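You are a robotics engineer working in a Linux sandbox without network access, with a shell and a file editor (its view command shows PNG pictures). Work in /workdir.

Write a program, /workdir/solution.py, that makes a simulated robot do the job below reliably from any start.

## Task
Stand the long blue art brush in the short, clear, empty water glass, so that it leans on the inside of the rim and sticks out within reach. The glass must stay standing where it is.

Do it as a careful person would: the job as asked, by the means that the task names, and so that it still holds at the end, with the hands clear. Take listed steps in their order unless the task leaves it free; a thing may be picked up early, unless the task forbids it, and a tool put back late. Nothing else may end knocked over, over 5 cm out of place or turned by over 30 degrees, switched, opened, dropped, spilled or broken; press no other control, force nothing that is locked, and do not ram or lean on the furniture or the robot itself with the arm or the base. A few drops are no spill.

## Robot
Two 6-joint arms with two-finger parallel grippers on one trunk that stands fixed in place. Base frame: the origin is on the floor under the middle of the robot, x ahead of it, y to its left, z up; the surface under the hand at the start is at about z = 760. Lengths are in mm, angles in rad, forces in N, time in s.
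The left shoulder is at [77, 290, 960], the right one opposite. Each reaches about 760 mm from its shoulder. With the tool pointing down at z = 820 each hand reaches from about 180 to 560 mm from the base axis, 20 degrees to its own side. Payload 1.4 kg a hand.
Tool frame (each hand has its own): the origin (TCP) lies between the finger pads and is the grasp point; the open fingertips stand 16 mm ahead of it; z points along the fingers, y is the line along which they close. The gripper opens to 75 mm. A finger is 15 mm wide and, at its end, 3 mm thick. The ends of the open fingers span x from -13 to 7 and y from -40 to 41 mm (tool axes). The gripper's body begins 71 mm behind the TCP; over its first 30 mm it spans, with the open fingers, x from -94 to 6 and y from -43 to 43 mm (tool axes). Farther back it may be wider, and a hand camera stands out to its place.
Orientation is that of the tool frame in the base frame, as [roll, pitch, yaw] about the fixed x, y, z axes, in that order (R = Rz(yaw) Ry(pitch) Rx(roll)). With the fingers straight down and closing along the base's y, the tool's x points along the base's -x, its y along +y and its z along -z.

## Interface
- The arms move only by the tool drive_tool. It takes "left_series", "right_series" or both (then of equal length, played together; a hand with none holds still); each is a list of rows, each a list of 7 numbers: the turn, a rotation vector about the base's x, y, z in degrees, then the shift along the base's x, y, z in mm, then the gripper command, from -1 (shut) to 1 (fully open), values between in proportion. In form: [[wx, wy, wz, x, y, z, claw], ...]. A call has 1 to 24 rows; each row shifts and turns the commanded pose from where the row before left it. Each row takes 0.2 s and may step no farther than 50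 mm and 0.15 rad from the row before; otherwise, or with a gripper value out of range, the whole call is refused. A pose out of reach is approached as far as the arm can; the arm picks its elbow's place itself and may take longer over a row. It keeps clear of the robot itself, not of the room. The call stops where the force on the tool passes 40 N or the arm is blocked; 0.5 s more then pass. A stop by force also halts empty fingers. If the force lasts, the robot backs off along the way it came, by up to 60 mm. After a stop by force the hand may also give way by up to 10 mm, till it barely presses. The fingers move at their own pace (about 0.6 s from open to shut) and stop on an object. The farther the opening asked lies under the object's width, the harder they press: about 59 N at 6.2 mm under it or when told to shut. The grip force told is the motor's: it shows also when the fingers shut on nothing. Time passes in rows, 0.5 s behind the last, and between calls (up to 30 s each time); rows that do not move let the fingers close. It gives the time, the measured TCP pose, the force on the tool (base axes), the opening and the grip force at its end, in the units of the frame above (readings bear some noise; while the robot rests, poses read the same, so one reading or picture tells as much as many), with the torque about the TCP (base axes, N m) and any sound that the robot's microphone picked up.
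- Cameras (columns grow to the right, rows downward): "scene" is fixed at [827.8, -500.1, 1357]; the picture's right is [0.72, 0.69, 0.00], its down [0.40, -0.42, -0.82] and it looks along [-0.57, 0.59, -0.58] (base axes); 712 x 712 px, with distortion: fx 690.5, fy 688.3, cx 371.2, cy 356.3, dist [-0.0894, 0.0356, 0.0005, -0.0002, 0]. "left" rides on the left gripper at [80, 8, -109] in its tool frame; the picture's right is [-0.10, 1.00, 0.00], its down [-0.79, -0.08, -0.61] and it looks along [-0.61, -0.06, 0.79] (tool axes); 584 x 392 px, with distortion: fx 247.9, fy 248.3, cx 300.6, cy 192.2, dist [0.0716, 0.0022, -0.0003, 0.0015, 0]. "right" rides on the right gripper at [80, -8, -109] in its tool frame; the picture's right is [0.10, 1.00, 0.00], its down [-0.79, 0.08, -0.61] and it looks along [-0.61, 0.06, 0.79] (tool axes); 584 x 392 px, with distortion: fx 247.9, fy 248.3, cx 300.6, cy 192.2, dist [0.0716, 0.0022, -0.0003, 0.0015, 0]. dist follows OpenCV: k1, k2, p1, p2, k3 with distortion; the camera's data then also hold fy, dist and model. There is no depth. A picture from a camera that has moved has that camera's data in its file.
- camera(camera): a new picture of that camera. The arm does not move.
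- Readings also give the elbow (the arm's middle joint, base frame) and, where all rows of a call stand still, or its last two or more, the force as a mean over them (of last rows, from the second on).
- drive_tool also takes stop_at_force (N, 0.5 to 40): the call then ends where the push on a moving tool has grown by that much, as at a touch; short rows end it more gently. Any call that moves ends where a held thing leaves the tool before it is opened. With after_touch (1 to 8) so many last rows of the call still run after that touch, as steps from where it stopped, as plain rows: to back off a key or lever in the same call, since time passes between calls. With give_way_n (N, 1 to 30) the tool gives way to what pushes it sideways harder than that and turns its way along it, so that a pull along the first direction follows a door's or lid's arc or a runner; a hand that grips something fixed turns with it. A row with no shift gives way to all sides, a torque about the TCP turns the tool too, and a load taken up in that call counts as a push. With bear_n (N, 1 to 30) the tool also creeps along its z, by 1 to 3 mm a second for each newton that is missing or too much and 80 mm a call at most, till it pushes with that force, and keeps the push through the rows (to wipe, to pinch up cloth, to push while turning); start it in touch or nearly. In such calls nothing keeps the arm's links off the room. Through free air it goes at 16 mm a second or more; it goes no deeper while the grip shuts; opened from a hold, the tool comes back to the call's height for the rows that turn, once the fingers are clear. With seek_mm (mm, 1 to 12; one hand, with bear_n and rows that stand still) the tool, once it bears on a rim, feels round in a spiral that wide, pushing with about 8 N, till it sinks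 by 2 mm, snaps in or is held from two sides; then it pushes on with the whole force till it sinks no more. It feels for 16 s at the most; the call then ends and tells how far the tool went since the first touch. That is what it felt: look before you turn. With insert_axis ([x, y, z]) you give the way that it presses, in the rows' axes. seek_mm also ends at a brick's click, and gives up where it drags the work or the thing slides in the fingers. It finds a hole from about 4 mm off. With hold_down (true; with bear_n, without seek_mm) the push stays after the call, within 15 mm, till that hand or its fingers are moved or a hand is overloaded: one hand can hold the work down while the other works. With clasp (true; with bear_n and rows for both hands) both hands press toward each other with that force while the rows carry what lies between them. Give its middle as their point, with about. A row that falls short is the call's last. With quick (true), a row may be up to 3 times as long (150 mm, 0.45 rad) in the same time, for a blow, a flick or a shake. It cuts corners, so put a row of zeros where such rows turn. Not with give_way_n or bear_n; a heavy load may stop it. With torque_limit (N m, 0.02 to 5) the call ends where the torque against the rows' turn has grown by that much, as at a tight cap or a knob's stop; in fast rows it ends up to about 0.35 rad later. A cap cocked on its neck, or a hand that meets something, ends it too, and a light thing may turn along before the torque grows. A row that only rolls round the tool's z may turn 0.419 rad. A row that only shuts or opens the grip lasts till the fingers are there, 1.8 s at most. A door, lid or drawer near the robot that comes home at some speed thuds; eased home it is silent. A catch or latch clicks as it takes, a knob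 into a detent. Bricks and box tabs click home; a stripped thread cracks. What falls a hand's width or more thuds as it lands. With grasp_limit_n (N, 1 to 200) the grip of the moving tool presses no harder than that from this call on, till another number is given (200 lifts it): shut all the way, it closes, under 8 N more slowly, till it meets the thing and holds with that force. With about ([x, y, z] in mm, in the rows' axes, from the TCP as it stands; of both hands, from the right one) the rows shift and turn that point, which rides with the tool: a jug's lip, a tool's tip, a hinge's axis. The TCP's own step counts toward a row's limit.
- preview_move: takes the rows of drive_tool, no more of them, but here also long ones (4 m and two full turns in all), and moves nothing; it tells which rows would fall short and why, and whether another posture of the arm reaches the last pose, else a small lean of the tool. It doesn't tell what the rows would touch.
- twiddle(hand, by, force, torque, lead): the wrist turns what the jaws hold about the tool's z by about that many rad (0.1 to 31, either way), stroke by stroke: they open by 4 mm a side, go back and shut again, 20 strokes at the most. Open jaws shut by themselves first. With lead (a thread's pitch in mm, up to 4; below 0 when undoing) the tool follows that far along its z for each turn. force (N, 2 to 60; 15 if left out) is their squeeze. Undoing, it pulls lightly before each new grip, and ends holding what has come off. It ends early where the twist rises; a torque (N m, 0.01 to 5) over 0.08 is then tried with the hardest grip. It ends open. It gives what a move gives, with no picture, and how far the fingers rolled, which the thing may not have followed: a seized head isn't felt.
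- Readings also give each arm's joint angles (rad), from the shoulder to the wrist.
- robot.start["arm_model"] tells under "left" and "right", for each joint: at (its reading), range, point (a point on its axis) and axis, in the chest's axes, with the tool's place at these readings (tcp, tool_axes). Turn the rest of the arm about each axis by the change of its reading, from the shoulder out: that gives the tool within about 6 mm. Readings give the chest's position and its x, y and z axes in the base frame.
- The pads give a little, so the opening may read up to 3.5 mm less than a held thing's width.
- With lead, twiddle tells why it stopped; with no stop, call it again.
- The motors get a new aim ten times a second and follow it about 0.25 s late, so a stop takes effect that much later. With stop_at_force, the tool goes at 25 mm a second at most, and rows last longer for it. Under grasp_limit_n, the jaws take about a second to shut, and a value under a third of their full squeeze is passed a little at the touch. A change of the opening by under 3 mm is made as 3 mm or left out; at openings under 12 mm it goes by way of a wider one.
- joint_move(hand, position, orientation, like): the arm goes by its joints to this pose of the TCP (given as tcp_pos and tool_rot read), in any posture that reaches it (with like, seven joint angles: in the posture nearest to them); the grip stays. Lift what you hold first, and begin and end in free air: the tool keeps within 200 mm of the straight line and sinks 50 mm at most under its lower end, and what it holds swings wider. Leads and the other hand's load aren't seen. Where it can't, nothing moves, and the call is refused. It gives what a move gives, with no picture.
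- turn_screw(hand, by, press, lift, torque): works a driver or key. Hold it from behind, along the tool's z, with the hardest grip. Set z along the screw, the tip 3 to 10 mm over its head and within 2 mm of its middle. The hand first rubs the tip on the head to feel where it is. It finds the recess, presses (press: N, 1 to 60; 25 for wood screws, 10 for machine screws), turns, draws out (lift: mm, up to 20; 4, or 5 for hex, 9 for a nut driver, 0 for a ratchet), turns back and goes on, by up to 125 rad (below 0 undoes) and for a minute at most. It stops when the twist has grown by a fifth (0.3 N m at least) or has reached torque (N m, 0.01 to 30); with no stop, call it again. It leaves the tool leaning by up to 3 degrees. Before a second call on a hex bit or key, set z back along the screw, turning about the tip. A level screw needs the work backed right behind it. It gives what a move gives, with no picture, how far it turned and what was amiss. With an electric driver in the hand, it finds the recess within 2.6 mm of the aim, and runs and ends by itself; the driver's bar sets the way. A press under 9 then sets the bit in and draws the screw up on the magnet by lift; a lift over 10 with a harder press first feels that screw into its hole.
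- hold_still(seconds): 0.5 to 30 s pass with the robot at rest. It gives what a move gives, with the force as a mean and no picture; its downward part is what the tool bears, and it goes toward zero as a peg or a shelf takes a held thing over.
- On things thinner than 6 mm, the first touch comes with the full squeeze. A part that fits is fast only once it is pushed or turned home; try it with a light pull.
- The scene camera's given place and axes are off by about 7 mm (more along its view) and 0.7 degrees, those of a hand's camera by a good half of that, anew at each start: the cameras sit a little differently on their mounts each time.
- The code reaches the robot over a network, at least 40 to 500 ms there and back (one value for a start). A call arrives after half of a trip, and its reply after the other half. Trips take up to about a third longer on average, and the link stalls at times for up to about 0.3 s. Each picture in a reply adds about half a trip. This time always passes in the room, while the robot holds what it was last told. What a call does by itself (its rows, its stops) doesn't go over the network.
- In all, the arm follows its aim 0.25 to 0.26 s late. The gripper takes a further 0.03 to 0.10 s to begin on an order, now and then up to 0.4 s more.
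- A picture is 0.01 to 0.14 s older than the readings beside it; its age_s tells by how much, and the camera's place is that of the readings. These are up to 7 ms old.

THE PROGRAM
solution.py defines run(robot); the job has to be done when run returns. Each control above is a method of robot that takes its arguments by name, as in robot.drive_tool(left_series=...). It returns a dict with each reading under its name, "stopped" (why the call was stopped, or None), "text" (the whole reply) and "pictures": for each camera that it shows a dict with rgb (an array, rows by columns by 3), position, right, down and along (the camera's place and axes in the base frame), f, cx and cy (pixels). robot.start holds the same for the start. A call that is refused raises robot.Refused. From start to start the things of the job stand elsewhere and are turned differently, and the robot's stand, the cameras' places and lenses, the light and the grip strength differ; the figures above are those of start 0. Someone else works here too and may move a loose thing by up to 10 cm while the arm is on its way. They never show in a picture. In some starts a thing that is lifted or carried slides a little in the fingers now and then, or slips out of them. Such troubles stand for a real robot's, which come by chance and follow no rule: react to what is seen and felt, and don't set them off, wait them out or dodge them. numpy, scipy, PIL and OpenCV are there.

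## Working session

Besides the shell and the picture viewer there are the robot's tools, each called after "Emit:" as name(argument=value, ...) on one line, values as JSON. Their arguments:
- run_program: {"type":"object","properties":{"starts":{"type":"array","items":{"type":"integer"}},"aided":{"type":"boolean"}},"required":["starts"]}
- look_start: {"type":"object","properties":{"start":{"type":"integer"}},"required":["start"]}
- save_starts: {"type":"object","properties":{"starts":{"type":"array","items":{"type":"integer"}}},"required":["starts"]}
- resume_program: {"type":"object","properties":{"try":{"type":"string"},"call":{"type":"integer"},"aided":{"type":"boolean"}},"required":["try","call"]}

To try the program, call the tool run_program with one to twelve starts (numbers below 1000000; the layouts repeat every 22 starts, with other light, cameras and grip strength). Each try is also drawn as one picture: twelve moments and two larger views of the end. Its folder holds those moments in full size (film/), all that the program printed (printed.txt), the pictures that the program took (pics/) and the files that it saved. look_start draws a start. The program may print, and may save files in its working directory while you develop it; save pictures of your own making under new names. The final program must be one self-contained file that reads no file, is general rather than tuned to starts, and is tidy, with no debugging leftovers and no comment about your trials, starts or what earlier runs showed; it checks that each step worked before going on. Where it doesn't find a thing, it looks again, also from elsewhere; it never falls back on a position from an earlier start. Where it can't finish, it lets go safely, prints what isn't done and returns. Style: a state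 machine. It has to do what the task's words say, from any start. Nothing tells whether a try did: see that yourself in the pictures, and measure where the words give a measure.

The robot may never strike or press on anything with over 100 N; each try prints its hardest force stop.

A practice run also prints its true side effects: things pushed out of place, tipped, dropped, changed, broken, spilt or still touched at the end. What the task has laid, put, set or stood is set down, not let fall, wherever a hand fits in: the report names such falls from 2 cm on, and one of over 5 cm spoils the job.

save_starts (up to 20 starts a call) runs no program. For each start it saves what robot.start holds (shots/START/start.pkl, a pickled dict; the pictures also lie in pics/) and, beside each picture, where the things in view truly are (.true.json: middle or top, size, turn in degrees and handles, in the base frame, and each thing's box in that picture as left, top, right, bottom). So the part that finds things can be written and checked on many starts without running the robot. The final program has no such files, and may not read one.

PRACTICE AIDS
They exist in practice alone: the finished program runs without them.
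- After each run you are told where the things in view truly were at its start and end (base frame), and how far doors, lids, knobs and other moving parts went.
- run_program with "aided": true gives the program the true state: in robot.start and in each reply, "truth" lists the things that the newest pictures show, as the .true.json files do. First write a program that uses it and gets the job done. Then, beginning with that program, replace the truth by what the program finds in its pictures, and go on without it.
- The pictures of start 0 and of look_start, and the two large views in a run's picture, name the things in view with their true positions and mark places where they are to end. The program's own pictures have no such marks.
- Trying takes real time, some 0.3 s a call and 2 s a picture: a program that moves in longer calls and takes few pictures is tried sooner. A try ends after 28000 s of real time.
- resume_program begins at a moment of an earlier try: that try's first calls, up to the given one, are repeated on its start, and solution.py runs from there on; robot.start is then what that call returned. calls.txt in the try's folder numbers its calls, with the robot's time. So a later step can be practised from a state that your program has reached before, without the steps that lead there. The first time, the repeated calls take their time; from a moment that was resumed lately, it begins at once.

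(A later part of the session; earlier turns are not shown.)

Emit:
run_program(starts=[223,69,12,34,16,38,9,31,4,18], aided=true)

```text
start 223: the program ran to its end; ended at 142 s after 80 calls; force stops 0; side effects: none; picture: runs/018_start223/film.png
truly, at the start (base frame, mm): art brush middle [627.0, 128.0, 765.0], turned -142.0 degrees; water jar top [455.0, 6.0, 769.0], turned 116.0 degrees; brush water glass middle [455.0, 6.0, 815.0], turned 116.0 degrees; pink dye pad lid middle [483.0, -280.0, 778.0], turned -111.0 degrees; yellow blending tool middle [357.0, -364.0, 796.0], turned -135.0 degrees; pink dye ink pad middle [483.0, -280.0, 773.0], turned -111.0 degrees; coral dye pad lid middle [468.0, -318.0, 778.0], turned -111.0 degrees; coral dye ink pad middle [468.0, -318.0, 773.0], turned -111.0 degrees; wooden stamp middle [269.0, -417.0, 772.0], turned -127.0 degrees; pink blending tool middle [407.0, -414.0, 796.0], turned -135.0 degrees; orange card flap middle [608.0, -219.0, 768.0], turned to -0.0 degrees (shut 0.0, open 178.0); wooden stamp middle [325.0, -452.0, 772.0], turned -141.0 degrees
truly, at the end (base frame, mm): art brush middle [432.0, 22.0, 869.0], turned 134.0 degrees; water jar top [455.0, 6.0, 769.0], turned 116.0 degrees; pink dye pad lid middle [483.0, -280.0, 778.0], turned -111.0 degrees; pink dye ink pad middle [483.0, -280.0, 773.0], turned -111.0 degrees; orange card flap middle [608.0, -219.0, 768.0], turned to -0.0 degrees (shut 0.0, open 178.0); coral dye pad lid middle [468.0, -318.0, 778.0], turned -111.0 degrees; coral dye ink pad middle [468.0, -318.0, 773.0], turned -111.0 degrees; orange greeting card middle [629.0, -258.0, 767.0], turned -156.0 degrees; brush water glass middle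 [455.0, 6.0, 815.0], turned 116.0 degrees; green pigment pad lid middle [569.0, -375.0, 779.0], turned -157.0 degrees; green pigment ink pad middle [569.0, -375.0, 773.0], turned -157.0 degrees; glass craft mat middle [702.0, -210.0, 763.0], turned -135.0 degrees; pale pink greeting card front middle [700.0, -284.0, 771.0], turned to -0.0 degrees (shut 0.0, open 178.0); yellow blending tool middle [357.0, -364.0, 796.0], turned -135.0 degrees; pink blending tool middle [407.0, -414.0, 796.0], turned -135.0 degrees; dragonfly greeting card front middle [739.0, -175.0, 771.0], turned to -0.0 degrees (shut 0.0, open 178.0)
truly, parts that move: orange card flap turns from 0 (shut) to 178 (open) degrees: -0 at the start, -0 to -0 on the way, -0 at the end; dragonfly greeting card front turns from 0 (shut) to 178 (open) degrees: -0 at the start, -0 to -0 on the way, -0 at the end; pale pink greeting card front turns from 0 (shut) to 178 (open) degrees: -0 at the start, -0 to -0 on the way, -0 at the end; leaf folder flap turns from 0 (shut) to 178 (open) degrees: -0 at the start, -0 to -0 on the way, -0 at the end; flower folder flap turns from 0 (shut) to 178 (open) degrees: -0 at the start, -0 to -0 on the way, -0 at the end
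survey
plan
post_lookout
approach
descend
  the brush is not under the hand
step_back
survey
plan
post_lookout
approach
descend
pinch
carry
  a move was halted (stopped in row 11 (left hand): the held thing left the tool; the commanded pose is now the measured one)
recover
  the brush is not in the fingers
step_back
survey
plan
post_lookout
approach
descend
pinch
carry
aim
insert
release
verify
finish
Done: the brush stands in the glass and leans on the rim.

start 69: the program ran to its end; ended at 79 s after 56 calls; force stops 0; side effects: none; picture: runs/018_start69/film.png
truly, at the start (base frame, mm): art brush middle [627.0, 128.0, 765.0], turned -142.0 degrees; water jar top [455.0, 6.0, 769.0], turned 116.0 degrees; brush water glass middle [455.0, 6.0, 815.0], turned 116.0 degrees; pink dye pad lid middle [483.0, -280.0, 778.0], turned -111.0 degrees; pink dye ink pad middle [483.0, -280.0, 773.0], turned -111.0 degrees; yellow blending tool middle [357.0, -364.0, 796.0], turned -135.0 degrees; coral dye pad lid middle [468.0, -318.0, 778.0], turned -111.0 degrees; coral dye ink pad middle [468.0, -318.0, 773.0], turned -111.0 degrees; pink blending tool middle [407.0, -414.0, 796.0], turned -135.0 degrees; wooden stamp middle [269.0, -417.0, 772.0], turned -127.0 degrees; orange card flap middle [608.0, -219.0, 768.0], turned to -0.0 degrees (shut 0.0, open 178.0); wooden stamp middle [325.0, -453.0, 772.0], turned -141.0 degrees; yellow pigment pad lid middle [567.0, -380.0, 815.0], turned -164.0 degrees; orange greeting card middle [629.0, -258.0, 767.0], turned -156.0 degrees; yellow pigment ink pad middle [567.0, -380.0, 809.0], turned -164.0 degrees; red pigment pad lid middle [569.0, -379.0, 797.0], turned -159.0 degrees
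truly, at the end (base frame, mm): art brush middle [427.0, 12.0, 869.0], turned 152.0 degrees; water jar top [455.0, 6.0, 769.0], turned 116.0 degrees; pink dye pad lid middle [483.0, -280.0, 778.0], turned -111.0 degrees; pink dye ink pad middle [483.0, -280.0, 773.0], turned -111.0 degrees; orange card flap middle [608.0, -219.0, 768.0], turned to -0.0 degrees (shut 0.0, open 178.0); coral dye pad lid middle [468.0, -318.0, 778.0], turned -111.0 degrees; orange greeting card middle [629.0, -258.0, 767.0], turned -156.0 degrees; brush water glass middle [455.0, 6.0, 815.0], turned 116.0 degrees; glass craft mat middle [702.0, -210.0, 763.0], turned -135.0 degrees; pale pink greeting card front middle [700.0, -284.0, 771.0], turned to -0.0 degrees (shut 0.0, open 178.0); dragonfly greeting card front middle [739.0, -175.0, 771.0], turned to -0.0 degrees (shut 0.0, open 178.0); dragonfly greeting card middle [739.0, -175.0, 769.0], turned -130.0 degrees; flower folder flap middle [844.0, -60.0, 774.0], turned to -0.0 degrees (shut 0.0, open 178.0); flower embossing folder middle [844.0, -60.0, 772.0], turned -113.0 degrees; leaf folder flap middle [846.0, -12.0, 769.0], turned to -0.0 degrees (shut 0.0, open 178.0); leaf embossing folder middle [846.0, -12.0, 767.0], turned -104.0 degrees
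truly, parts that move: orange card flap turns from 0 (shut) to 178 (open) degrees: -0 at the start, -0 to -0 on the way, -0 at the end; leaf folder flap turns from 0 (shut) to 178 (open) degrees: -0 at the start, -0 to -0 on the way, -0 at the end; flower folder flap turns from 0 (shut) to 178 (open) degrees: -0 at the start, -0 to -0 on the way, -0 at the end; dragonfly greeting card front turns from 0 (shut) to 178 (open) degrees: -0 at the start, -0 to -0 on the way, -0 at the end; pale pink greeting card front turns from 0 (shut) to 178 (open) degrees: -0 at the start, -0 to -0 on the way, -0 at the end
survey
plan
post_lookout
approach
descend
  the brush is not under the hand
step_back
survey
plan
post_lookout
approach
descend
pinch
carry
aim
insert
release
verify
finish
Done: the brush stands in the glass and leans on the rim.

start 12: the program ran to its end; ended at 89 s after 49 calls; force stops 0; side effects: none; picture: runs/018_start12/film.png
truly, at the start (base frame, mm): art brush middle [609.0, 163.0, 765.0], turned 75.0 degrees; water jar top [411.0, -111.0, 769.0], turned 74.0 degrees; brush water glass middle [411.0, -111.0, 815.0], turned 74.0 degrees; pink dye pad lid middle [483.0, -280.0, 778.0], turned -111.0 degrees; pink dye ink pad middle [483.0, -280.0, 773.0], turned -111.0 degrees; yellow blending tool middle [357.0, -364.0, 796.0], turned -135.0 degrees; coral dye pad lid middle [468.0, -318.0, 778.0], turned -111.0 degrees; coral dye ink pad middle [468.0, -318.0, 773.0], turned -111.0 degrees; pink blending tool middle [407.0, -414.0, 796.0], turned -135.0 degrees; wooden stamp middle [269.0, -417.0, 772.0], turned -127.0 degrees; orange card flap middle [608.0, -219.0, 768.0], turned to -0.0 degrees (shut 0.0, open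 178.0); wooden stamp middle [325.0, -453.0, 772.0], turned -141.0 degrees; yellow pigment pad lid middle [567.0, -380.0, 815.0], turned -164.0 degrees; orange greeting card middle [629.0, -258.0, 767.0], turned -156.0 degrees; yellow pigment ink pad middle [567.0, -380.0, 809.0], turned -164.0 degrees; red pigment pad lid middle [569.0, -379.0, 797.0], turned -159.0 degrees
truly, at the end (base frame, mm): art brush middle [397.0, -87.0, 869.0], turned 129.0 degrees; water jar top [411.0, -111.0, 769.0], turned 74.0 degrees; pink dye pad lid middle [483.0, -280.0, 778.0], turned -111.0 degrees; coral dye pad lid middle [468.0, -318.0, 778.0], turned -111.0 degrees; yellow pigment pad lid middle [567.0, -380.0, 815.0], turned -164.0 degrees; pink dye ink pad middle [483.0, -280.0, 773.0], turned -111.0 degrees; yellow pigment ink pad middle [567.0, -380.0, 809.0], turned -164.0 degrees; coral dye ink pad middle [468.0, -318.0, 773.0], turned -111.0 degrees; yellow blending tool middle [357.0, -364.0, 796.0], turned -135.0 degrees; red pigment ink pad middle [569.0, -379.0, 791.0], turned -159.0 degrees; green pigment ink pad middle [569.0, -375.0, 773.0], turned -157.0 degrees; brush water glass middle [411.0, -111.0, 815.0], turned 74.0 degrees; orange card flap middle [608.0, -219.0, 768.0], turned to -0.0 degrees (shut 0.0, open 178.0); orange greeting card middle [629.0, -258.0, 767.0], turned -156.0 degrees; pale pink greeting card front middle [700.0, -284.0, 771.0], turned to -0.0 degrees (shut 0.0, open 178.0); pale pink greeting card middle [700.0, -284.0, 770.0], turned -149.0 degrees
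truly, parts that move: orange card flap turns from 0 (shut) to 178 (open) degrees: -0 at the start, -0 to -0 on the way, -0 at the end; pale pink greeting card front turns from 0 (shut) to 178 (open) degrees: -0 at the start, -0 to -0 on the way, -0 at the end; leaf folder flap turns from 0 (shut) to 178 (open) degrees: -0 at the start, -0 to -0 on the way, -0 at the end
survey
plan
post_lookout
approach
descend
pinch
carry
aim
insert
release
verify
finish
Done: the brush stands in the glass and leans on the rim.

start 34: the program ran to its end; ended at 79 s after 51 calls; force stops 0; side effects: none; picture: runs/018_start34/film.png
truly, at the start (base frame, mm): art brush middle [609.0, 163.0, 765.0], turned 76.0 degrees; water jar top [411.0, -111.0, 769.0], turned 74.0 degrees; brush water glass middle [411.0, -111.0, 815.0], turned 74.0 degrees; pink dye pad lid middle [483.0, -280.0, 778.0], turned -111.0 degrees; pink dye ink pad middle [483.0, -280.0, 773.0], turned -111.0 degrees; yellow blending tool middle [357.0, -364.0, 796.0], turned -135.0 degrees; coral dye pad lid middle [468.0, -318.0, 778.0], turned -111.0 degrees; coral dye ink pad middle [468.0, -318.0, 773.0], turned -111.0 degrees; pink blending tool middle [407.0, -414.0, 796.0], turned -135.0 degrees; wooden stamp middle [269.0, -417.0, 772.0], turned -127.0 degrees; orange card flap middle [608.0, -219.0, 768.0], turned to -0.0 degrees (shut 0.0, open 178.0); wooden stamp middle [325.0, -452.0, 772.0], turned -141.0 degrees; yellow pigment pad lid middle [567.0, -380.0, 815.0], turned -164.0 degrees; orange greeting card middle [629.0, -258.0, 767.0], turned -156.0 degrees; yellow pigment ink pad middle [567.0, -380.0, 809.0], turned -164.0 degrees; red pigment pad lid middle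 [569.0, -379.0, 797.0], turned -159.0 degrees
truly, at the end (base frame, mm): art brush middle [390.0, -94.0, 869.0], turned 149.0 degrees; water jar top [411.0, -111.0, 769.0], turned 74.0 degrees; brush water glass middle [411.0, -111.0, 815.0], turned 74.0 degrees; pink blending tool middle [407.0, -414.0, 796.0], turned -135.0 degrees; white blending tool middle [458.0, -461.0, 796.0], turned -135.0 degrees; coral dye pad lid middle [468.0, -318.0, 778.0], turned -111.0 degrees; coral dye ink pad middle [468.0, -318.0, 773.0], turned -111.0 degrees; pink dye pad lid middle [483.0, -280.0, 778.0], turned -111.0 degrees; pink dye ink pad middle [483.0, -280.0, 773.0], turned -111.0 degrees; yellow pigment pad lid middle [567.0, -380.0, 815.0], turned -164.0 degrees; yellow pigment ink pad middle [567.0, -380.0, 809.0], turned -164.0 degrees; red pigment pad lid middle [569.0, -379.0, 797.0], turned -159.0 degrees; red pigment ink pad middle [569.0, -379.0, 791.0], turned -159.0 degrees; green pigment pad lid middle [569.0, -375.0, 779.0], turned -157.0 degrees; green pigment ink pad middle [569.0, -375.0, 773.0], turned -157.0 degrees
truly, parts that move: orange card flap turns from 0 (shut) to 178 (open) degrees: -0 at the start, -0 to -0 on the way, -0 at the end; leaf folder flap turns from 0 (shut) to 178 (open) degrees: -0 at the start, -0 to -0 on the way, -0 at the end; flower folder flap turns from 0 (shut) to 178 (open) degrees: -0 at the start, -0 to -0 on the way, -0 at the end; peach card blank front turns from 0 (shut) to 178 (open) degrees: 2.4 at the start, 2.4 to 2.4 on the way, 2.4 at the end; dragonfly greeting card front turns from 0 (shut) to 178 (open) degrees: -0 at the start, -0 to -0 on the way, -0 at the end
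survey
plan
post_lookout
approach
descend
pinch
carry
aim
insert
release
verify
finish
Done: the brush stands in the glass and leans on the rim.

start 16: the program ran to its end; ended at 62 s after 46 calls; force stops 0; side effects: none; picture: runs/018_start16/film.png
truly, at the start (base frame, mm): art brush middle [588.0, 154.0, 765.0], turned 99.0 degrees; water jar top [367.0, -29.0, 769.0], turned 27.0 degrees; brush water glass middle [367.0, -29.0, 815.0], turned 27.0 degrees; pink dye pad lid middle [483.0, -280.0, 778.0], turned -111.0 degrees; pink dye ink pad middle [483.0, -280.0, 773.0], turned -111.0 degrees; yellow blending tool middle [357.0, -364.0, 796.0], turned -135.0 degrees; coral dye pad lid middle [468.0, -318.0, 778.0], turned -111.0 degrees; coral dye ink pad middle [468.0, -318.0, 773.0], turned -111.0 degrees; orange card flap middle [608.0, -219.0, 768.0], turned to -0.0 degrees (shut 0.0, open 178.0); pink blending tool middle [407.0, -414.0, 796.0], turned -135.0 degrees; wooden stamp middle [269.0, -417.0, 772.0], turned -127.0 degrees; orange greeting card middle [629.0, -258.0, 767.0], turned -156.0 degrees; wooden stamp middle [325.0, -453.0, 772.0], turned -141.0 degrees; yellow pigment pad lid middle [567.0, -380.0, 815.0], turned -164.0 degrees; yellow pigment ink pad middle [567.0, -380.0, 809.0], turned -164.0 degrees; red pigment pad lid middle [569.0, -379.0, 797.0], turned -159.0 degrees
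truly, at the end (base frame, mm): art brush middle [342.0, -17.0, 869.0], turned 166.0 degrees; water jar top [367.0, -29.0, 769.0], turned 27.0 degrees; brush water glass middle [367.0, -29.0, 815.0], turned 27.0 degrees; yellow blending tool middle [357.0, -364.0, 796.0], turned -135.0 degrees; pink blending tool middle [407.0, -414.0, 796.0], turned -135.0 degrees; wooden stamp middle [269.0, -417.0, 772.0], turned -127.0 degrees; coral dye pad lid middle [468.0, -318.0, 778.0], turned -111.0 degrees; pink dye pad lid middle [483.0, -280.0, 778.0], turned -111.0 degrees; wooden stamp middle [325.0, -453.0, 772.0], turned -141.0 degrees; pink dye ink pad middle [483.0, -280.0, 773.0], turned -111.0 degrees; yellow pigment pad lid middle [567.0, -380.0, 815.0], turned -164.0 degrees; yellow pigment ink pad middle [567.0, -380.0, 809.0], turned -164.0 degrees; red pigment pad lid middle [569.0, -379.0, 797.0], turned -159.0 degrees; red pigment ink pad middle [569.0, -379.0, 791.0], turned -159.0 degrees; green pigment pad lid middle [569.0, -375.0, 779.0], turned -157.0 degrees; green pigment ink pad middle [569.0, -375.0, 773.0], turned -157.0 degrees
truly, parts that move: orange card flap turns from 0 (shut) to 178 (open) degrees: -0 at the start, -0 to -0 on the way, -0 at the end; leaf folder flap turns from 0 (shut) to 178 (open) degrees: -0 at the start, -0 to -0 on the way, -0 at the end; flower folder flap turns from 0 (shut) to 178 (open) degrees: -0 at the start, -0 to -0 on the way, -0 at the end; peach card blank front turns from 0 (shut) to 178 (open) degrees: 2.4 at the start, 2.4 to 2.4 on the way, 2.4 at the end
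survey
plan
post_lookout
approach
descend
pinch
carry
aim
insert
release
verify
finish
Done: the brush stands in the glass and leans on the rim.

start 38: the program ran to its end; ended at 80 s after 41 calls; force stops 0; side effects: none; picture: runs/018_start38/film.png
truly, at the start (base frame, mm): art brush middle [588.0, 154.0, 765.0], turned 99.0 degrees; water jar top [367.0, -29.0, 769.0], turned 27.0 degrees; brush water glass middle [367.0, -29.0, 815.0], turned 27.0 degrees; pink dye pad lid middle [483.0, -280.0, 778.0], turned -111.0 degrees; pink dye ink pad middle [483.0, -280.0, 773.0], turned -111.0 degrees; yellow blending tool middle [357.0, -364.0, 796.0], turned -135.0 degrees; coral dye pad lid middle [468.0, -318.0, 778.0], turned -111.0 degrees; coral dye ink pad middle [468.0, -318.0, 773.0], turned -111.0 degrees; pink blending tool middle [407.0, -414.0, 796.0], turned -135.0 degrees; orange card flap middle [608.0, -219.0, 768.0], turned to -0.0 degrees (shut 0.0, open 178.0); wooden stamp middle [269.0, -417.0, 772.0], turned -127.0 degrees; wooden stamp middle [325.0, -452.0, 772.0], turned -141.0 degrees; orange greeting card middle [629.0, -258.0, 767.0], turned -156.0 degrees; yellow pigment pad lid middle [567.0, -380.0, 815.0], turned -164.0 degrees; yellow pigment ink pad middle [567.0, -380.0, 809.0], turned -164.0 degrees; red pigment pad lid middle [569.0, -379.0, 797.0], turned -159.0 degrees
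truly, at the end (base frame, mm): art brush middle [343.0, -16.0, 868.0], turned 159.0 degrees; water jar top [367.0, -29.0, 769.0], turned 27.0 degrees; pink dye pad lid middle [483.0, -280.0, 778.0], turned -111.0 degrees; pink dye ink pad middle [483.0, -280.0, 773.0], turned -111.0 degrees; brush water glass middle [367.0, -29.0, 815.0], turned 27.0 degrees; coral dye pad lid middle [468.0, -318.0, 778.0], turned -111.0 degrees; coral dye ink pad middle [468.0, -318.0, 773.0], turned -111.0 degrees; orange card flap middle [608.0, -219.0, 768.0], turned to -0.0 degrees (shut 0.0, open 178.0); yellow pigment pad lid middle [567.0, -380.0, 815.0], turned -164.0 degrees; yellow blending tool middle [357.0, -364.0, 796.0], turned -135.0 degrees; yellow pigment ink pad middle [567.0, -380.0, 809.0], turned -164.0 degrees; orange greeting card middle [629.0, -258.0, 767.0], turned -156.0 degrees; red pigment pad lid middle [569.0, -379.0, 797.0], turned -159.0 degrees; red pigment ink pad middle [569.0, -379.0, 791.0], turned -159.0 degrees; green pigment pad lid middle [569.0, -375.0, 779.0], turned -157.0 degrees; pink blending tool middle [407.0, -414.0, 796.0], turned -135.0 degrees
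truly, parts that move: orange card flap turns from 0 (shut) to 178 (open) degrees: -0 at the start, -0 to -0 on the way, -0 at the end; leaf folder flap turns from 0 (shut) to 178 (open) degrees: -0 at the start, -0 to -0 on the way, -0 at the end
survey
plan
post_lookout
approach
descend
pinch
carry
aim
insert
release
verify
finish
Done: the brush stands in the glass and leans on the rim.

start 9: the program ran to its end; ended at 216 s after 118 calls; force stops 0; side effects: none; picture: runs/018_start9/film.png
truly, at the start (base frame, mm): art brush middle [622.0, 113.0, 765.0], turned 86.0 degrees; water jar top [429.0, -40.0, 769.0], turned -139.0 degrees; brush water glass middle [429.0, -40.0, 815.0], turned -139.0 degrees; pink dye pad lid middle [447.0, -315.0, 778.0], turned -111.0 degrees; pink dye ink pad middle [447.0, -315.0, 773.0], turned -111.0 degrees; yellow blending tool middle [322.0, -400.0, 796.0], turned -135.0 degrees; coral dye pad lid middle [433.0, -354.0, 778.0], turned -111.0 degrees; coral dye ink pad middle [433.0, -354.0, 773.0], turned -111.0 degrees; orange card flap middle [573.0, -255.0, 768.0], turned to -0.0 degrees (shut 0.0, open 178.0); pink blending tool middle [371.0, -449.0, 796.0], turned -135.0 degrees; wooden stamp middle [233.0, -453.0, 772.0], turned -127.0 degrees
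truly, at the end (base frame, mm): art brush middle [725.0, 133.0, 766.0], turned 75.0 degrees; water jar top [429.0, -40.0, 769.0], turned -139.0 degrees; peach card blank front middle [937.0, 145.0, 764.0], turned to 2.4 degrees (shut 0.0, open 178.0); peach card blank middle [937.0, 145.0, 760.0], turned -137.0 degrees; leaf folder flap middle [810.0, -48.0, 769.0], turned to -0.0 degrees (shut 0.0, open 178.0); leaf embossing folder middle [810.0, -48.0, 767.0], turned -104.0 degrees; orange card flap middle [573.0, -255.0, 768.0], turned to -0.0 degrees (shut 0.0, open 178.0); pink dye pad lid middle [447.0, -315.0, 778.0], turned -111.0 degrees; orange greeting card middle [593.0, -293.0, 767.0], turned -156.0 degrees; pink dye ink pad middle [447.0, -315.0, 773.0], turned -111.0 degrees; coral dye pad lid middle [433.0, -354.0, 778.0], turned -111.0 degrees; leaf folder sleeve middle [841.0, -56.0, 768.0], turned -104.0 degrees; flower folder flap middle [809.0, -95.0, 774.0], turned to -0.0 degrees (shut 0.0, open 178.0); flower embossing folder middle [809.0, -95.0, 772.0], turned -113.0 degrees; coral dye ink pad middle [433.0, -354.0, 773.0], turned -111.0 degrees; glass craft mat middle [666.0, -246.0, 763.0], turned -135.0 degrees
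truly, parts that move: orange card flap turns from 0 (shut) to 178 (open) degrees: -0 at the start, -0 to -0 on the way, -0 at the end; leaf folder flap turns from 0 (shut) to 178 (open) degrees: -0 at the start, -0 to -0 on the way, -0 at the end; flower folder flap turns from 0 (shut) to 178 (open) degrees: -0 at the start, -0 to -0 on the way, -0 at the end; peach card blank front turns from 0 (shut) to 178 (open) degrees: 2.4 at the start, 2.4 to 2.4 on the way, 2.4 at the end; pale pink greeting card front turns from 0 (shut) to 178 (open) degrees: -0 at the start, -0 to -0 on the way, -0 at the end; dragonfly greeting card front turns from 0 (shut) to 178 (open) degrees: -0 at the start, -0 to -0 on the way, -0 at the end
survey
plan
post_lookout
approach
descend
  the brush is not under the hand
step_back
survey
plan
post_lookout
approach
descend
pinch
  a move was halted (stopped in row 8 (left hand): the held thing left the tool; the commanded pose is now the measured one)
recover
  the brush is not in the fingers
step_back
survey
plan
post_lookout
approach
descend
pinch
  a move was halted (stopped in row 3 (left hand): the held thing left the tool; the commanded pose is now the measured one)
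recover
back_out
replan
post_lookout
carry
recover
  the brush is not in the fingers
release
verify
  the brush was not seen standing in the glass
survey
plan
post_lookout
approach
descend
pinch
recover
  the brush is not in the fingers
step_back
survey
plan
  neither hand can take the brush where it lies and reach the glass
give_up
Not done: the brush is not known to stand in the glass; neither hand can take the brush where it lies and reach the glass.

start 31: the program ran to its end; ended at 85 s after 60 calls; force stops 0; side effects: none; picture: runs/018_start31/film.png
truly, at the start (base frame, mm): art brush middle [622.0, 113.0, 765.0], turned 86.0 degrees; water jar top [429.0, -40.0, 769.0], turned -139.0 degrees; brush water glass middle [429.0, -40.0, 815.0], turned -139.0 degrees; pink dye pad lid middle [447.0, -315.0, 778.0], turned -111.0 degrees; pink dye ink pad middle [447.0, -315.0, 773.0], turned -111.0 degrees; yellow blending tool middle [322.0, -399.0, 796.0], turned -135.0 degrees; coral dye pad lid middle [433.0, -353.0, 778.0], turned -111.0 degrees; coral dye ink pad middle [433.0, -353.0, 773.0], turned -111.0 degrees; orange card flap middle [573.0, -255.0, 768.0], turned to -0.0 degrees (shut 0.0, open 178.0); pink blending tool middle [371.0, -449.0, 796.0], turned -135.0 degrees; wooden stamp middle [233.0, -453.0, 772.0], turned -127.0 degrees
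truly, at the end (base frame, mm): art brush middle [416.0, -15.0, 869.0], turned 137.0 degrees; water jar top [429.0, -40.0, 769.0], turned -139.0 degrees; orange card flap middle [573.0, -255.0, 768.0], turned to -0.0 degrees (shut 0.0, open 178.0); brush water glass middle [429.0, -40.0, 815.0], turned -139.0 degrees; pink dye pad lid middle [447.0, -315.0, 778.0], turned -111.0 degrees; orange greeting card middle [593.0, -293.0, 767.0], turned -156.0 degrees; pink dye ink pad middle [447.0, -315.0, 773.0], turned -111.0 degrees; glass craft mat middle [666.0, -246.0, 763.0], turned -135.0 degrees; coral dye pad lid middle [433.0, -353.0, 778.0], turned -111.0 degrees; dragonfly greeting card front middle [704.0, -210.0, 771.0], turned to -0.0 degrees (shut 0.0, open 178.0); yellow pigment pad lid middle [531.0, -415.0, 815.0], turned -164.0 degrees; dragonfly greeting card middle [704.0, -210.0, 769.0], turned -130.0 degrees; coral dye ink pad middle [433.0, -353.0, 773.0], turned -111.0 degrees; yellow pigment ink pad middle [531.0, -415.0, 809.0], turned -164.0 degrees; pale pink greeting card front middle [665.0, -319.0, 771.0], turned to -0.0 degrees (shut 0.0, open 178.0); pale pink greeting card middle [665.0, -319.0, 770.0], turned -149.0 degrees
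truly, parts that move: orange card flap turns from 0 (shut) to 178 (open) degrees: -0 at the start, -0 to -0 on the way, -0 at the end; leaf folder flap turns from 0 (shut) to 178 (open) degrees: -0 at the start, -0 to -0 on the way, -0 at the end; peach card blank front turns from 0 (shut) to 178 (open) degrees: 2.4 at the start, 2.4 to 2.4 on the way, 2.4 at the end; flower folder flap turns from 0 (shut) to 178 (open) degrees: -0 at the start, -0 to -0 on the way, -0 at the end; dragonfly greeting card front turns from 0 (shut) to 178 (open) degrees: -0 at the start, -0 to -0 on the way, -0 at the end; pale pink greeting card front turns from 0 (shut) to 178 (open) degrees: -0 at the start, -0 to -0 on the way, -0 at the end
survey
plan
post_lookout
approach
descend
  the brush is not under the hand
step_back
survey
plan
post_lookout
approach
descend
pinch
carry
aim
insert
release
verify
finish
Done: the brush stands in the glass and leans on the rim.

start 4: the program ran to its end; ended at 65 s after 44 calls; force stops 0; side effects: none; picture: runs/018_start4/film.png
truly, at the start (base frame, mm): art brush middle [623.0, 62.0, 765.0], turned 161.0 degrees; water jar top [536.0, -97.0, 769.0], turned 60.0 degrees; brush water glass middle [536.0, -97.0, 815.0], turned 60.0 degrees; yellow blending tool middle [393.0, -399.0, 796.0], turned -135.0 degrees; pink dye pad lid middle [518.0, -315.0, 778.0], turned -111.0 degrees; pink dye ink pad middle [518.0, -315.0, 773.0], turned -111.0 degrees; coral dye pad lid middle [504.0, -353.0, 778.0], turned -111.0 degrees; coral dye ink pad middle [504.0, -353.0, 773.0], turned -111.0 degrees; wooden stamp middle [304.0, -452.0, 772.0], turned -127.0 degrees; pink blending tool middle [442.0, -449.0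, 796.0], turned -135.0 degrees; wooden stamp middle [361.0, -488.0, 772.0], turned -141.0 degrees; orange card flap middle [643.0, -255.0, 768.0], turned to -0.0 degrees (shut 0.0, open 178.0); yellow pigment pad lid middle [602.0, -415.0, 815.0], turned -164.0 degrees; yellow pigment ink pad middle [602.0, -415.0, 809.0], turned -164.0 degrees; white blending tool middle [494.0, -496.0, 796.0], turned -135.0 degrees; orange greeting card middle [664.0, -293.0, 767.0], turned -156.0 degrees
truly, at the end (base frame, mm): art brush middle [526.0, -73.0, 869.0], turned 112.0 degrees; water jar top [536.0, -97.0, 769.0], turned 60.0 degrees; brush water glass middle [536.0, -97.0, 815.0], turned 60.0 degrees; pink dye pad lid middle [518.0, -315.0, 778.0], turned -111.0 degrees; pink dye ink pad middle [518.0, -315.0, 773.0], turned -111.0 degrees; coral dye pad lid middle [504.0, -353.0, 778.0], turned -111.0 degrees; orange card flap middle [643.0, -255.0, 768.0], turned to -0.0 degrees (shut 0.0, open 178.0); orange greeting card middle [664.0, -293.0, 767.0], turned -156.0 degrees; pale pink greeting card front middle [736.0, -319.0, 771.0], turned to -0.0 degrees (shut 0.0, open 178.0); pale pink greeting card middle [736.0, -319.0, 770.0], turned -149.0 degrees; glass craft mat middle [737.0, -246.0, 763.0], turned -135.0 degrees; dragonfly greeting card front middle [775.0, -210.0, 771.0], turned to -0.0 degrees (shut 0.0, open 178.0); dragonfly greeting card middle [775.0, -210.0, 769.0], turned -130.0 degrees; flower folder flap middle [880.0, -95.0, 774.0], turned to -0.0 degrees (shut 0.0, open 178.0); mosaic die middle [856.0, -467.0, 760.0], turned -131.0 degrees; flower embossing folder middle [880.0, -95.0, 772.0], turned -113.0 degrees
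truly, parts that move: orange card flap turns from 0 (shut) to 178 (open) degrees: -0 at the start, -0 to -0 on the way, -0 at the end; pale pink greeting card front turns from 0 (shut) to 178 (open) degrees: -0 at the start, -0 to -0 on the way, -0 at the end; dragonfly greeting card front turns from 0 (shut) to 178 (open) degrees: -0 at the start, -0 to -0 on the way, -0 at the end; leaf folder flap turns from 0 (shut) to 178 (open) degrees: -0 at the start, -0 to -0 on the way, -0 at the end; flower folder flap turns from 0 (shut) to 178 (open) degrees: -0 at the start, -0 to -0 on the way, -0 at the end
survey
plan
post_lookout
approach
descend
pinch
carry
aim
insert
release
verify
finish
Done: the brush stands in the glass and leans on the rim.

start 18: the program ran to its end; ended at 62 s after 42 calls; force stops 0; side effects: none; picture: runs/018_start18/film.png
truly, at the start (base frame, mm): art brush middle [559.0, 128.0, 765.0], turned 1.0 degrees; water jar top [375.0, -1.0, 769.0], turned -121.0 degrees; brush water glass middle [375.0, -1.0, 815.0], turned -121.0 degrees; pink dye pad lid middle [447.0, -245.0, 778.0], turned -111.0 degrees; pink dye ink pad middle [447.0, -245.0, 773.0], turned -111.0 degrees; coral dye pad lid middle [433.0, -283.0, 778.0], turned -111.0 degrees; coral dye ink pad middle [433.0, -283.0, 773.0], turned -111.0 degrees; yellow blending tool middle [322.0, -329.0, 796.0], turned -135.0 degrees; orange card flap middle [573.0, -184.0, 768.0], turned to -0.0 degrees (shut 0.0, open 178.0); pink blending tool middle [371.0, -378.0, 796.0], turned -135.0 degrees; orange greeting card middle [593.0, -222.0, 767.0], turned -156.0 degrees; yellow pigment pad lid middle [531.0, -345.0, 815.0], turned -164.0 degrees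; wooden stamp middle [233.0, -382.0, 772.0], turned -127.0 degrees; yellow pigment ink pad middle [531.0, -345.0, 809.0], turned -164.0 degrees; red pigment pad lid middle [533.0, -343.0, 797.0], turned -159.0 degrees; red pigment ink pad middle [533.0, -343.0, 791.0], turned -159.0 degrees
truly, at the end (base frame, mm): art brush middle [346.0, 9.0, 876.0], turned -20.0 degrees; water jar top [375.0, -1.0, 769.0], turned -121.0 degrees; orange card flap middle [573.0, -184.0, 768.0], turned to -0.0 degrees (shut 0.0, open 178.0); pink dye pad lid middle [447.0, -245.0, 778.0], turned -111.0 degrees; pink dye ink pad middle [447.0, -245.0, 773.0], turned -111.0 degrees; brush water glass middle [375.0, -1.0, 815.0], turned -121.0 degrees; orange greeting card middle [593.0, -222.0, 767.0], turned -156.0 degrees; coral dye pad lid middle [433.0, -283.0, 778.0], turned -111.0 degrees; glass craft mat middle [666.0, -175.0, 763.0], turned -135.0 degrees; dragonfly greeting card front middle [704.0, -140.0, 771.0], turned to -0.0 degrees (shut 0.0, open 178.0); pale pink greeting card front middle [665.0, -249.0, 771.0], turned to -0.0 degrees (shut 0.0, open 178.0); dragonfly greeting card middle [704.0, -140.0, 769.0], turned -130.0 degrees; yellow blending tool middle [322.0, -329.0, 796.0], turned -135.0 degrees; flower folder flap middle [809.0, -24.0, 774.0], turned to -0.0 degrees (shut 0.0, open 178.0); flower embossing folder middle [809.0, -24.0, 772.0], turned -113.0 degrees; leaf folder flap middle [810.0, 23.0, 769.0], turned to -0.0 degrees (shut 0.0, open 178.0)
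truly, parts that move: orange card flap turns from 0 (shut) to 178 (open) degrees: -0 at the start, -0 to -0 on the way, -0 at the end; dragonfly greeting card front turns from 0 (shut) to 178 (open) degrees: -0 at the start, -0 to -0 on the way, -0 at the end; pale pink greeting card front turns from 0 (shut) to 178 (open) degrees: -0 at the start, -0 to -0 on the way, -0 at the end; leaf folder flap turns from 0 (shut) to 178 (open) degrees: -0 at the start, -0 to -0 on the way, -0 at the end; flower folder flap turns from 0 (shut) to 178 (open) degrees: -0 at the start, -0 to -0 on the way, -0 at the end
survey
plan
post_lookout
approach
descend
pinch
carry
aim
insert
release
verify
finish
Done: the brush stands in the glass and leans on the rim.
```

```bash
cd /workdir && python3 dev/margins.py 018 | cut -c1-260; for s in 9; do echo == $s; grep -v "seen \[" runs/018_start$s/debug.txt | grep -v "keys\|rim #" | sed 's/ glass \[.*//; s/\[225.0.*//; s/stopped in row/STOP/; s/; the commanded.*//' | cut -c1-150 | sed -n '20,135p'; done
```

```text
   4 ['lHb156/30/0'] w 7.6 slide 3.5 pin [8.4, -2.9, 20.5] lat 0.9 dz -2.5 room 8.7 foot 772.0 lag 3.0 cov ['0.89', '1.0'] mis 1.3 []
   9 ['lHa166/0/18', 'lHb156/20/-30', 'lHb166/20/-32', 'lHa156/0/36'] w 19.9 slide 0.5 pin [] lat 0.0 dz 0.0 room None foot None lag None cov [] mis None ['the brush is not under the hand', 'a move was halted (stopped in row 8 (lef', 'the brush is not in the f
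  12 ['lHb166/20/-16'] w 20.0 slide 4.3 pin [-3.6, -8.6, 14.7] lat 2.0 dz -0.9 room 15.4 foot 769.0 lag 2.3 cov ['0.84', '0.98'] mis 1.3 []
  16 ['lHa156/-15/6'] w 7.3 slide 0.8 pin [7.2, 11.8, 11.5] lat 0.9 dz -0.2 room 15.6 foot 771.0 lag 4.5 cov ['0.89', '0.94'] mis 1.3 []
  18 ['lBb166/20/0'] w 4.4 slide 0.8 pin [-6.2, -6.1, 15.7] lat 2.2 dz -2.2 room 16.2 foot 773.0 lag 4.2 cov ['0.83', '0.61'] mis 1.4 []
  31 ['lHa166/0/16', 'lHb166/20/-18'] w 20.1 slide 0.7 pin [2.0, 6.0, 15.3] lat 1.5 dz -0.8 room 14.2 foot 772.0 lag 6.9 cov ['0.88', '0.8'] mis 1.6 ['the brush is not under the hand']
  34 ['lHb156/20/-16'] w 20.4 slide 0.5 pin [5.0, -12.8, 14.5] lat 2.6 dz -2.0 room 14.2 foot 770.0 lag 5.7 cov ['0.86', '0.94'] mis 1.1 []
  38 ['lHb166/20/-6'] w 7.1 slide 0.7 pin [2.9, -0.9, 6.8] lat 2.4 dz -1.7 room 13.6 foot 770.0 lag 1.5 cov ['0.86', '0.83'] mis 1.4 []
  69 ['lHa146/-15/-26', 'lHb166/20/0'] w 6.3 slide 1.9 pin [4.7, 19.8, 3.0] lat 3.1 dz -1.5 room 15.2 foot 771.0 lag 7.0 cov ['0.78', '1.0'] mis 1.4 ['the brush is not under the hand']
 223 ['lHb156/10/30', 'lHb156/20/16', 'lHb166/20/0'] w 6.7 slide 1.0 pin [13.7, 14.9, 6.2] lat 1.2 dz 0.7 room 16.9 foot 770.0 lag 6.4 cov ['0.88', '1.0'] mis 1.3 ['the brush is not under the hand', 'a move was halted (stopped in row 11 (le', 'the brush is not
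== 9
plan
     PLAN left Grasp(bristles_down=False, reach=156.0, camera_down=False, pitch=20, roll=-30)
post_lookout
   #14 right rows 5 t 24.8 p [ 483.9 -259.6 1061.3] lag [-3.  -3.1  0.7] tw 0.018 st 65 F [-5.3, 0.0, -3.0] w 0.0  
approach
   #17 left rows 24 t 33.0 p [654.4 206.6 894.8] lag [-11.5   3.1  59.2] tw 0.631 st 35 F [8.4, -2.4, -0.5] w 34.5  
   #18 left rows 6 t 35.2 p [666.2 202.  843.9] lag [ 0.3 -1.5  8.3] tw 0.012 st 35 F [-6.6, -0.1, 1.4] w 34.5  
     FIT mis 0.7 mid [681.5 140.1 764.3] d [ 0.9 -1.9 -0.1] dang 0.3
       TRUE [679.0, 148.0, 764.0] 80.0 54 
descend
   #21 left rows 5 t 38.9 p [682.3 196.3 806.3] lag [0.4 2.5 5.6] tw 0.016 st 20 F [-14.5, 2.2, 0.3] w 34.5  
     FIT mis 0.8 mid [682.8 139.  764.3] d [-0.8 -4.6  2.3] dang 1.9
       TRUE [679.0, 148.0, 764.0] 80.0 54 
   #23 left rows 2 t 41.0 p [681.6 189.1 800.8] lag [1.  2.9 7.1] tw 0.016 st 21 F [-2.1, 0.9, 0.8] w 34.5  
   #24 left rows 6 t 43.1 p [683.1 187.3 785. ] lag [ 3.1  1.6 11.7] tw 0.016 st 24 F [2.3, -0.7, 4.4] w 34.5  
   #25 left rows 3 t 44.7 p [683.  187.  784.9] lag [ 3.   1.3 16.6] tw 0.015 st 24 F [1.8, -1.0, 4.4] w 34.5  
   #26 left rows 2 t 46.0 p [683.1 187.2 785.4] lag [3.1 1.5 9.5] tw 0.015 st 24 F [-0.6, -0.3, 2.1] w 34.5  
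     FIT mis 0.6 mid [681.8 137.9 764.3] d [-0.2 -2.   1.8] dang 1.8
       TRUE [679.0, 148.0, 764.0] 80.0 54 
pinch
   #28 left rows 4 t 48.7 p [682.7 187.3 784.2] lag [2.7 1.6 8.3] tw 0.012 st 24 F [-0.7, 0.6, 0.9] w 20.4  
   #29 left rows 3 t 50.3 p [682.6 187.8 781.6] lag [ 2.6  2.1 10.7] tw 0.011 st 24 F [0.8, -0.1, 2.8] w 20.4  
   #30 left rows 3 t 51.9 p [682.4 187.  781.3] lag [ 2.4  1.3 15.4] tw 0.010 st 24 F [-2.7, 0.4, 4.6] w 20.4  
   #31 left rows 4 t 53.6 p [683.4 186.1 779.8] lag [ 3.4  0.4 13.9] tw 0.017 st 24 F [-2.9, 0.7, 2.7] w 13.4  
   #32 left rows 3 t 55.2 p [683.4 186.1 779.5] lag [ 3.4  0.4 18.6] tw 0.017 st 24 F [-2.3, 1.6, 4.8] w 13.5  
   #33 left rows 6 t 62.3 p [685.8 185.6 779. ] lag [ 5.8 -0.1 18.1] tw 0.028 st 24 F [-4.5, 0.5, 3.1] w 6.8  
   #34 left rows 8 t 65.2 p [665.7 203.5 831.5] lag [-1.3 -1.2 -8.9] tw 0.015 st 34 F [-1.7, 0.0, -0.5] w 0.0 STOP 8 (left hand): the held thing left 
  a move was halted (STOP 8 (left hand): the held thing left the tool
recover
   #35 left rows 3 t 66.9 p [665.7 203.2 831.6] lag [ 0.  -0.3  0.1] tw 0.000 st 34 F [-4.8, 1.0, -0.1] w 34.1  
  the brush is not in the fingers
step_back
survey
     FIT mis 0.5 mid [684.  136.2 764.4] d [-0.6  2.8 -0.1] dang 0.1
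       TRUE [682.0, 142.0, 764.0] 79.0 108 
plan
     PLAN left Grasp(bristles_down=False, reach=166.0, camera_down=False, pitch=20, roll=-32)
post_lookout
   #38 right rows 4 t 72.0 p [ 519.7 -198.4 1026.8] lag [-5.4 -4.8  3.1] tw 0.022 st 52 F [-4.6, -0.7, -2.2] w 0.0  
approach
   #41 left rows 10 t 77.6 p [673.2 206.4 841.9] lag [ 0.9 -1.8  7.2] tw 0.014 st 36 F [-2.6, 0.3, 1.3] w 34.1  
     FIT mis 0.7 mid [684.7 133.3 764.4] d [ 0.6 -2.8 -0. ] dang 0.3
       TRUE [682.0, 142.0, 764.0] 79.0 108 
descend
   #44 left rows 5 t 81.5 p [688.4 200.6 806.6] lag [1.  2.7 4.2] tw 0.010 st 21 F [-9.3, 1.7, -0.4] w 34.1  
   #45 left rows 2 t 82.9 p [688.3 195.8 808.5] lag [1.  2.5 3.1] tw 0.005 st 21 F [-4.1, 1.0, 0.6] w 34.1  
     FIT mis 0.8 mid [686.  132.8 764.3] d [-0.6 -4.2  2.7] dang 2.1
       TRUE [682.0, 142.0, 764.0] 79.0 108 
   #47 left rows 2 t 84.9 p [690.9 193.3 807.5] lag [ 3.7  2.7 10.5] tw 0.013 st 22 F [-0.5, 0.5, 1.9] w 34.1  
   #48 left rows 2 t 86.4 p [688.4 192.1 798.8] lag [4.  1.8 9.1] tw 0.016 st 24 F [6.8, -0.8, 0.8] w 34.1  
   #49 left rows 5 t 88.3 p [687.6 192.  784.8] lag [ 3.4  0.7 12.8] tw 0.015 st 24 F [-9.9, 1.9, 3.8] w 34.1  
   #50 left rows 3 t 89.9 p [687.7 192.4 784.5] lag [ 3.5  1.1 17.5] tw 0.017 st 25 F [-2.8, 0.6, 5.0] w 34.1  
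   #51 left rows 2 t 91.2 p [687.6 191.9 784.7] lag [3.4 0.6 9.2] tw 0.011 st 24 F [-15.0, 0.7, 3.6] w 34.1  
     FIT mis 0.7 mid [685.4 131.7 764.4] d [-0.6 -2.4  1.8] dang 1.9
       TRUE [682.0, 142.0, 764.0] 79.0 108 
pinch
   #53 left rows 4 t 94.0 p [686.2 192.  781.6] lag [2.  0.7 6.1] tw 0.008 st 24 F [-7.4, 0.8, 1.4] w 20.0  
   #54 left rows 3 t 95.5 p [686.9 192.8 781.5] lag [ 2.7  1.5 11. ] tw 0.008 st 25 F [-4.4, 0.3, 3.3] w 20.0  
   #55 left rows 3 t 97.1 p [687.3 193.3 781.2] lag [ 3.1  2.  15.7] tw 0.008 st 25 F [-5.6, 0.4, 4.1] w 20.2  
   #56 left rows 4 t 98.9 p [689.9 192.1 779.7] lag [ 5.7  0.8 14.2] tw 0.021 st 25 F [-3.8, -0.1, 3.1] w 13.1  
   #57 left rows 3 t 100.5 p [689.8 191.8 779.6] lag [ 5.6  0.5 19.1] tw 0.021 st 25 F [-0.5, 0.2, 4.8] w 13.1  
   #58 left rows 6 t 102.9 p [693.5 191.9 779. ] lag [ 9.3  0.6 18.5] tw 0.041 st 25 F [1.3, -1.0, 0.2] w 4.0 STOP 3 (left hand): the held thing left 
  a move was halted (STOP 3 (left hand): the held thing left the tool
recover
back_out
replan
post_lookout
   #60 right rows 2 t 105.6 p [ 521.4 -199.1 1027.4] lag [-4.4 -3.   3.7] tw 0.025 st 51 F [1.0, 0.5, 0.6] w 0.0  
carry
   #64 left rows 24 t 115.1 p [ 592.1  112.1 1017.9] lag [188.8 128.2 -80.6] tw 2.188 st 67 F [12.8, -1.1, 2.5] w 0.0  
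   #65 left rows 24 t 120.9 p [ 415.5   -1.7 1103.7] lag [12.2 14.4  5.2] tw 0.229 st 67 F [6.3, -0.1, 2.5] w 0.0  
   #66 left rows 3 t 122.5 p [ 403.7  -16.3 1100.6] lag [ 0.4 -0.2  2.1] tw 0.022 st 67 F [4.4, -0.1, 1.9] w 0.0  
recover
  the brush is not in the fingers
release
   #67 left rows 10 t 125.5 p [ 404.7  -17.1 1097.2] lag [ 1.4 -1.  -1.3] tw 0.013 st 67 F [0.8, 0.1, 1.0] w 60.3  
   #68 left rows 7 t 128.0 p [ 413.3   27.9 1120.6] lag [-1.9 -1.  -1.2] tw 0.012 st 39 F [-7.1, -1.2, -2.8] w 60.3  
verify
   #72 left rows 24 t 137.1 p [ 492.5   91.8 1052.2] lag [-2.7  0.7  2.5] tw 0.009 st 19 F [-5.5, 3.4, -3.3] w 0.0  
   #74 left rows 9 t 141.3 p [ 349.5  108.6 1022.1] lag [ 0.1 -0.3 -2.4] tw 0.013 st 110 F [4.6, -3.8, 2.8] w 0.0  
   #76 left rows 12 t 146.1 p [ 261.2  -13.1 1027.6] lag [0.8 0.6 3.2] tw 0.016 st 115 F [2.5, -1.3, 3.2] w 0.0  
   #78 left rows 10 t 150.4 p [ 439.2  171.4 1061.3] lag [-2.6 -2.3 -0.1] tw 0.013 st 88 F [-1.5, -1.2, -0.6] w 0.0  
   #81 right rows 3 t 154.0 p [ 488.5 -215.4 1023.2] lag [-4.  -3.4 -0.5] tw 0.017 st 85 F [6.4, 1.8, 3.6] w 0.0  
   #83 right rows 5 t 157.3 p [ 403.7 -244.8  996.2] lag [-4.  -2.1  2.5] tw 0.020 st 196 F [5.3, 0.4, 2.0] w 0.0  
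   #85 right rows 10 t 161.6 p [ 267.3 -119.  1027. ] lag [-3.6 -5.8  3.5] tw 0.032 st 136 F [-1.4, -0.7, -1.3] w 0.0  
   #87 right rows 10 t 165.7 p [ 419.6 -319.8 1106.1] lag [-5.4 -1.7  2.4] tw 0.013 st 73 F [-2.0, 0.2, -1.3] w 0.0  
  the brush was not seen standing in the glass
survey
     FIT mis 0.5 mid [707.2 130.2 764.5] d [-0.7  2.  -0. ] dang 0.0
       TRUE [705.0, 137.0, 765.0] 79.0 108 
plan
     PLAN left Grasp(bristles_down=False, reach=156.0, camera_down=True, pitch=0, roll=36)
post_lookout
   #91 right rows 6 t 172.0 p [ 526.3 -246.5 1066.1] lag [-3.7 -5.9  5.5] tw 0.034 st 26 F [-10.4, -0.2, -6.7] w 0.0  
approach
   #94 left rows 20 t 179.3 p [681.8 175.  843.6] lag [-2.3 -3.6  8.8] tw 0.018 st 35 F [-5.2, -0.1, 2.8] w 34.1  
     FIT mis 0.5 mid [706.3 131.9 764.5] d [-0.9  1.7 -0. ] dang 0.0
       TRUE [705.0, 137.0, 765.0] 79.0 108 
descend
   #97 left rows 5 t 183.1 p [700.2 183.3 805.3] lag [ 1.1 -3.2  4.6] tw 0.014 st 22 F [-11.3, 1.1, 0.8] w 34.1  
   #98 left rows 2 t 184.5 p [690.9 184.1 792. ] lag [ -4.9  -1.9 -12.9] tw 0.019 st 26 F [11.9, -0.5, -2.2] w 34.1  
   #99 left rows 3 t 186.0 p [695.2 183.6 805.2] lag [ -6.6  -1.2 -17.3] tw 0.030 st 24 F [-0.7, -0.2, -1.6] w 34.1  
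     FIT mis 0.3 mid [704.2 137.2 764.3] d [-0.1 -0.2  2.5] dang 1.1
       TRUE [705.0, 137.0, 765.0] 79.0 108 
   #101 left rows 2 t 188.2 p [699.5 183.  808.2] lag [-2.9 -0.5 -7.8] tw 0.017 st 26 F [-2.2, 0.5, -1.1] w 34.1  
   #102 left rows 2 t 189.5 p [699.4 181.9 807.4] lag [-0.2 -1.1 -1.4] tw 0.009 st 26 F [-0.3, -0.8, 0.7] w 34.1  
   #103 left rows 2 t 190.9 p [697.8 181.8 807.9] lag [ 0.9 -1.7  5.4] tw 0.012 st 25 F [8.6, -0.6, -1.0] w 34.1  
   #104 left rows 7 t 193.2 p [697.8 182.1 787.7] lag [ 2.  -2.1 11. ] tw 0.022 st 26 F [2.4, -0.3, 2.9] w 34.1  
   #105 left rows 3 t 194.8 p [697.7 182.2 783.3] lag [ 1.9 -2.  11.6] tw 0.022 st 26 F [-4.5, 0.0, 2.4] w 34.1  
   #106 left rows 3 t 196.4 p [698.2 181.9 782.9] lag [ 2.4 -2.3 16.2] tw 0.026 st 26 F [-2.1, -0.2, 3.5] w 34.1  
   #107 left rows 2 t 197.8 p [698.3 182.1 783.3] lag [ 2.5 -2.1  9.4] tw 0.026 st 26 F [-6.6, 0.0, 3.2] w 34.1  
     FIT mis 0.1 mid [703.2 136.6 764.4] d [-0.2 -0.2  0.5] dang 0.1
       TRUE [705.0, 137.0, 765.0] 79.0 108 
pinch
   #109 left rows 4 t 200.3 p [697.8 181.9 782.8] lag [ 2.  -2.3  8.9] tw 0.024 st 26 F [-4.2, 1.1, 2.0] w 19.9  
   #110 left rows 3 t 201.8 p [697.  182.3 779.2] lag [ 1.2 -1.9 10.3] tw 0.019 st 26 F [-5.5, -0.3, 3.5] w 19.9  
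```

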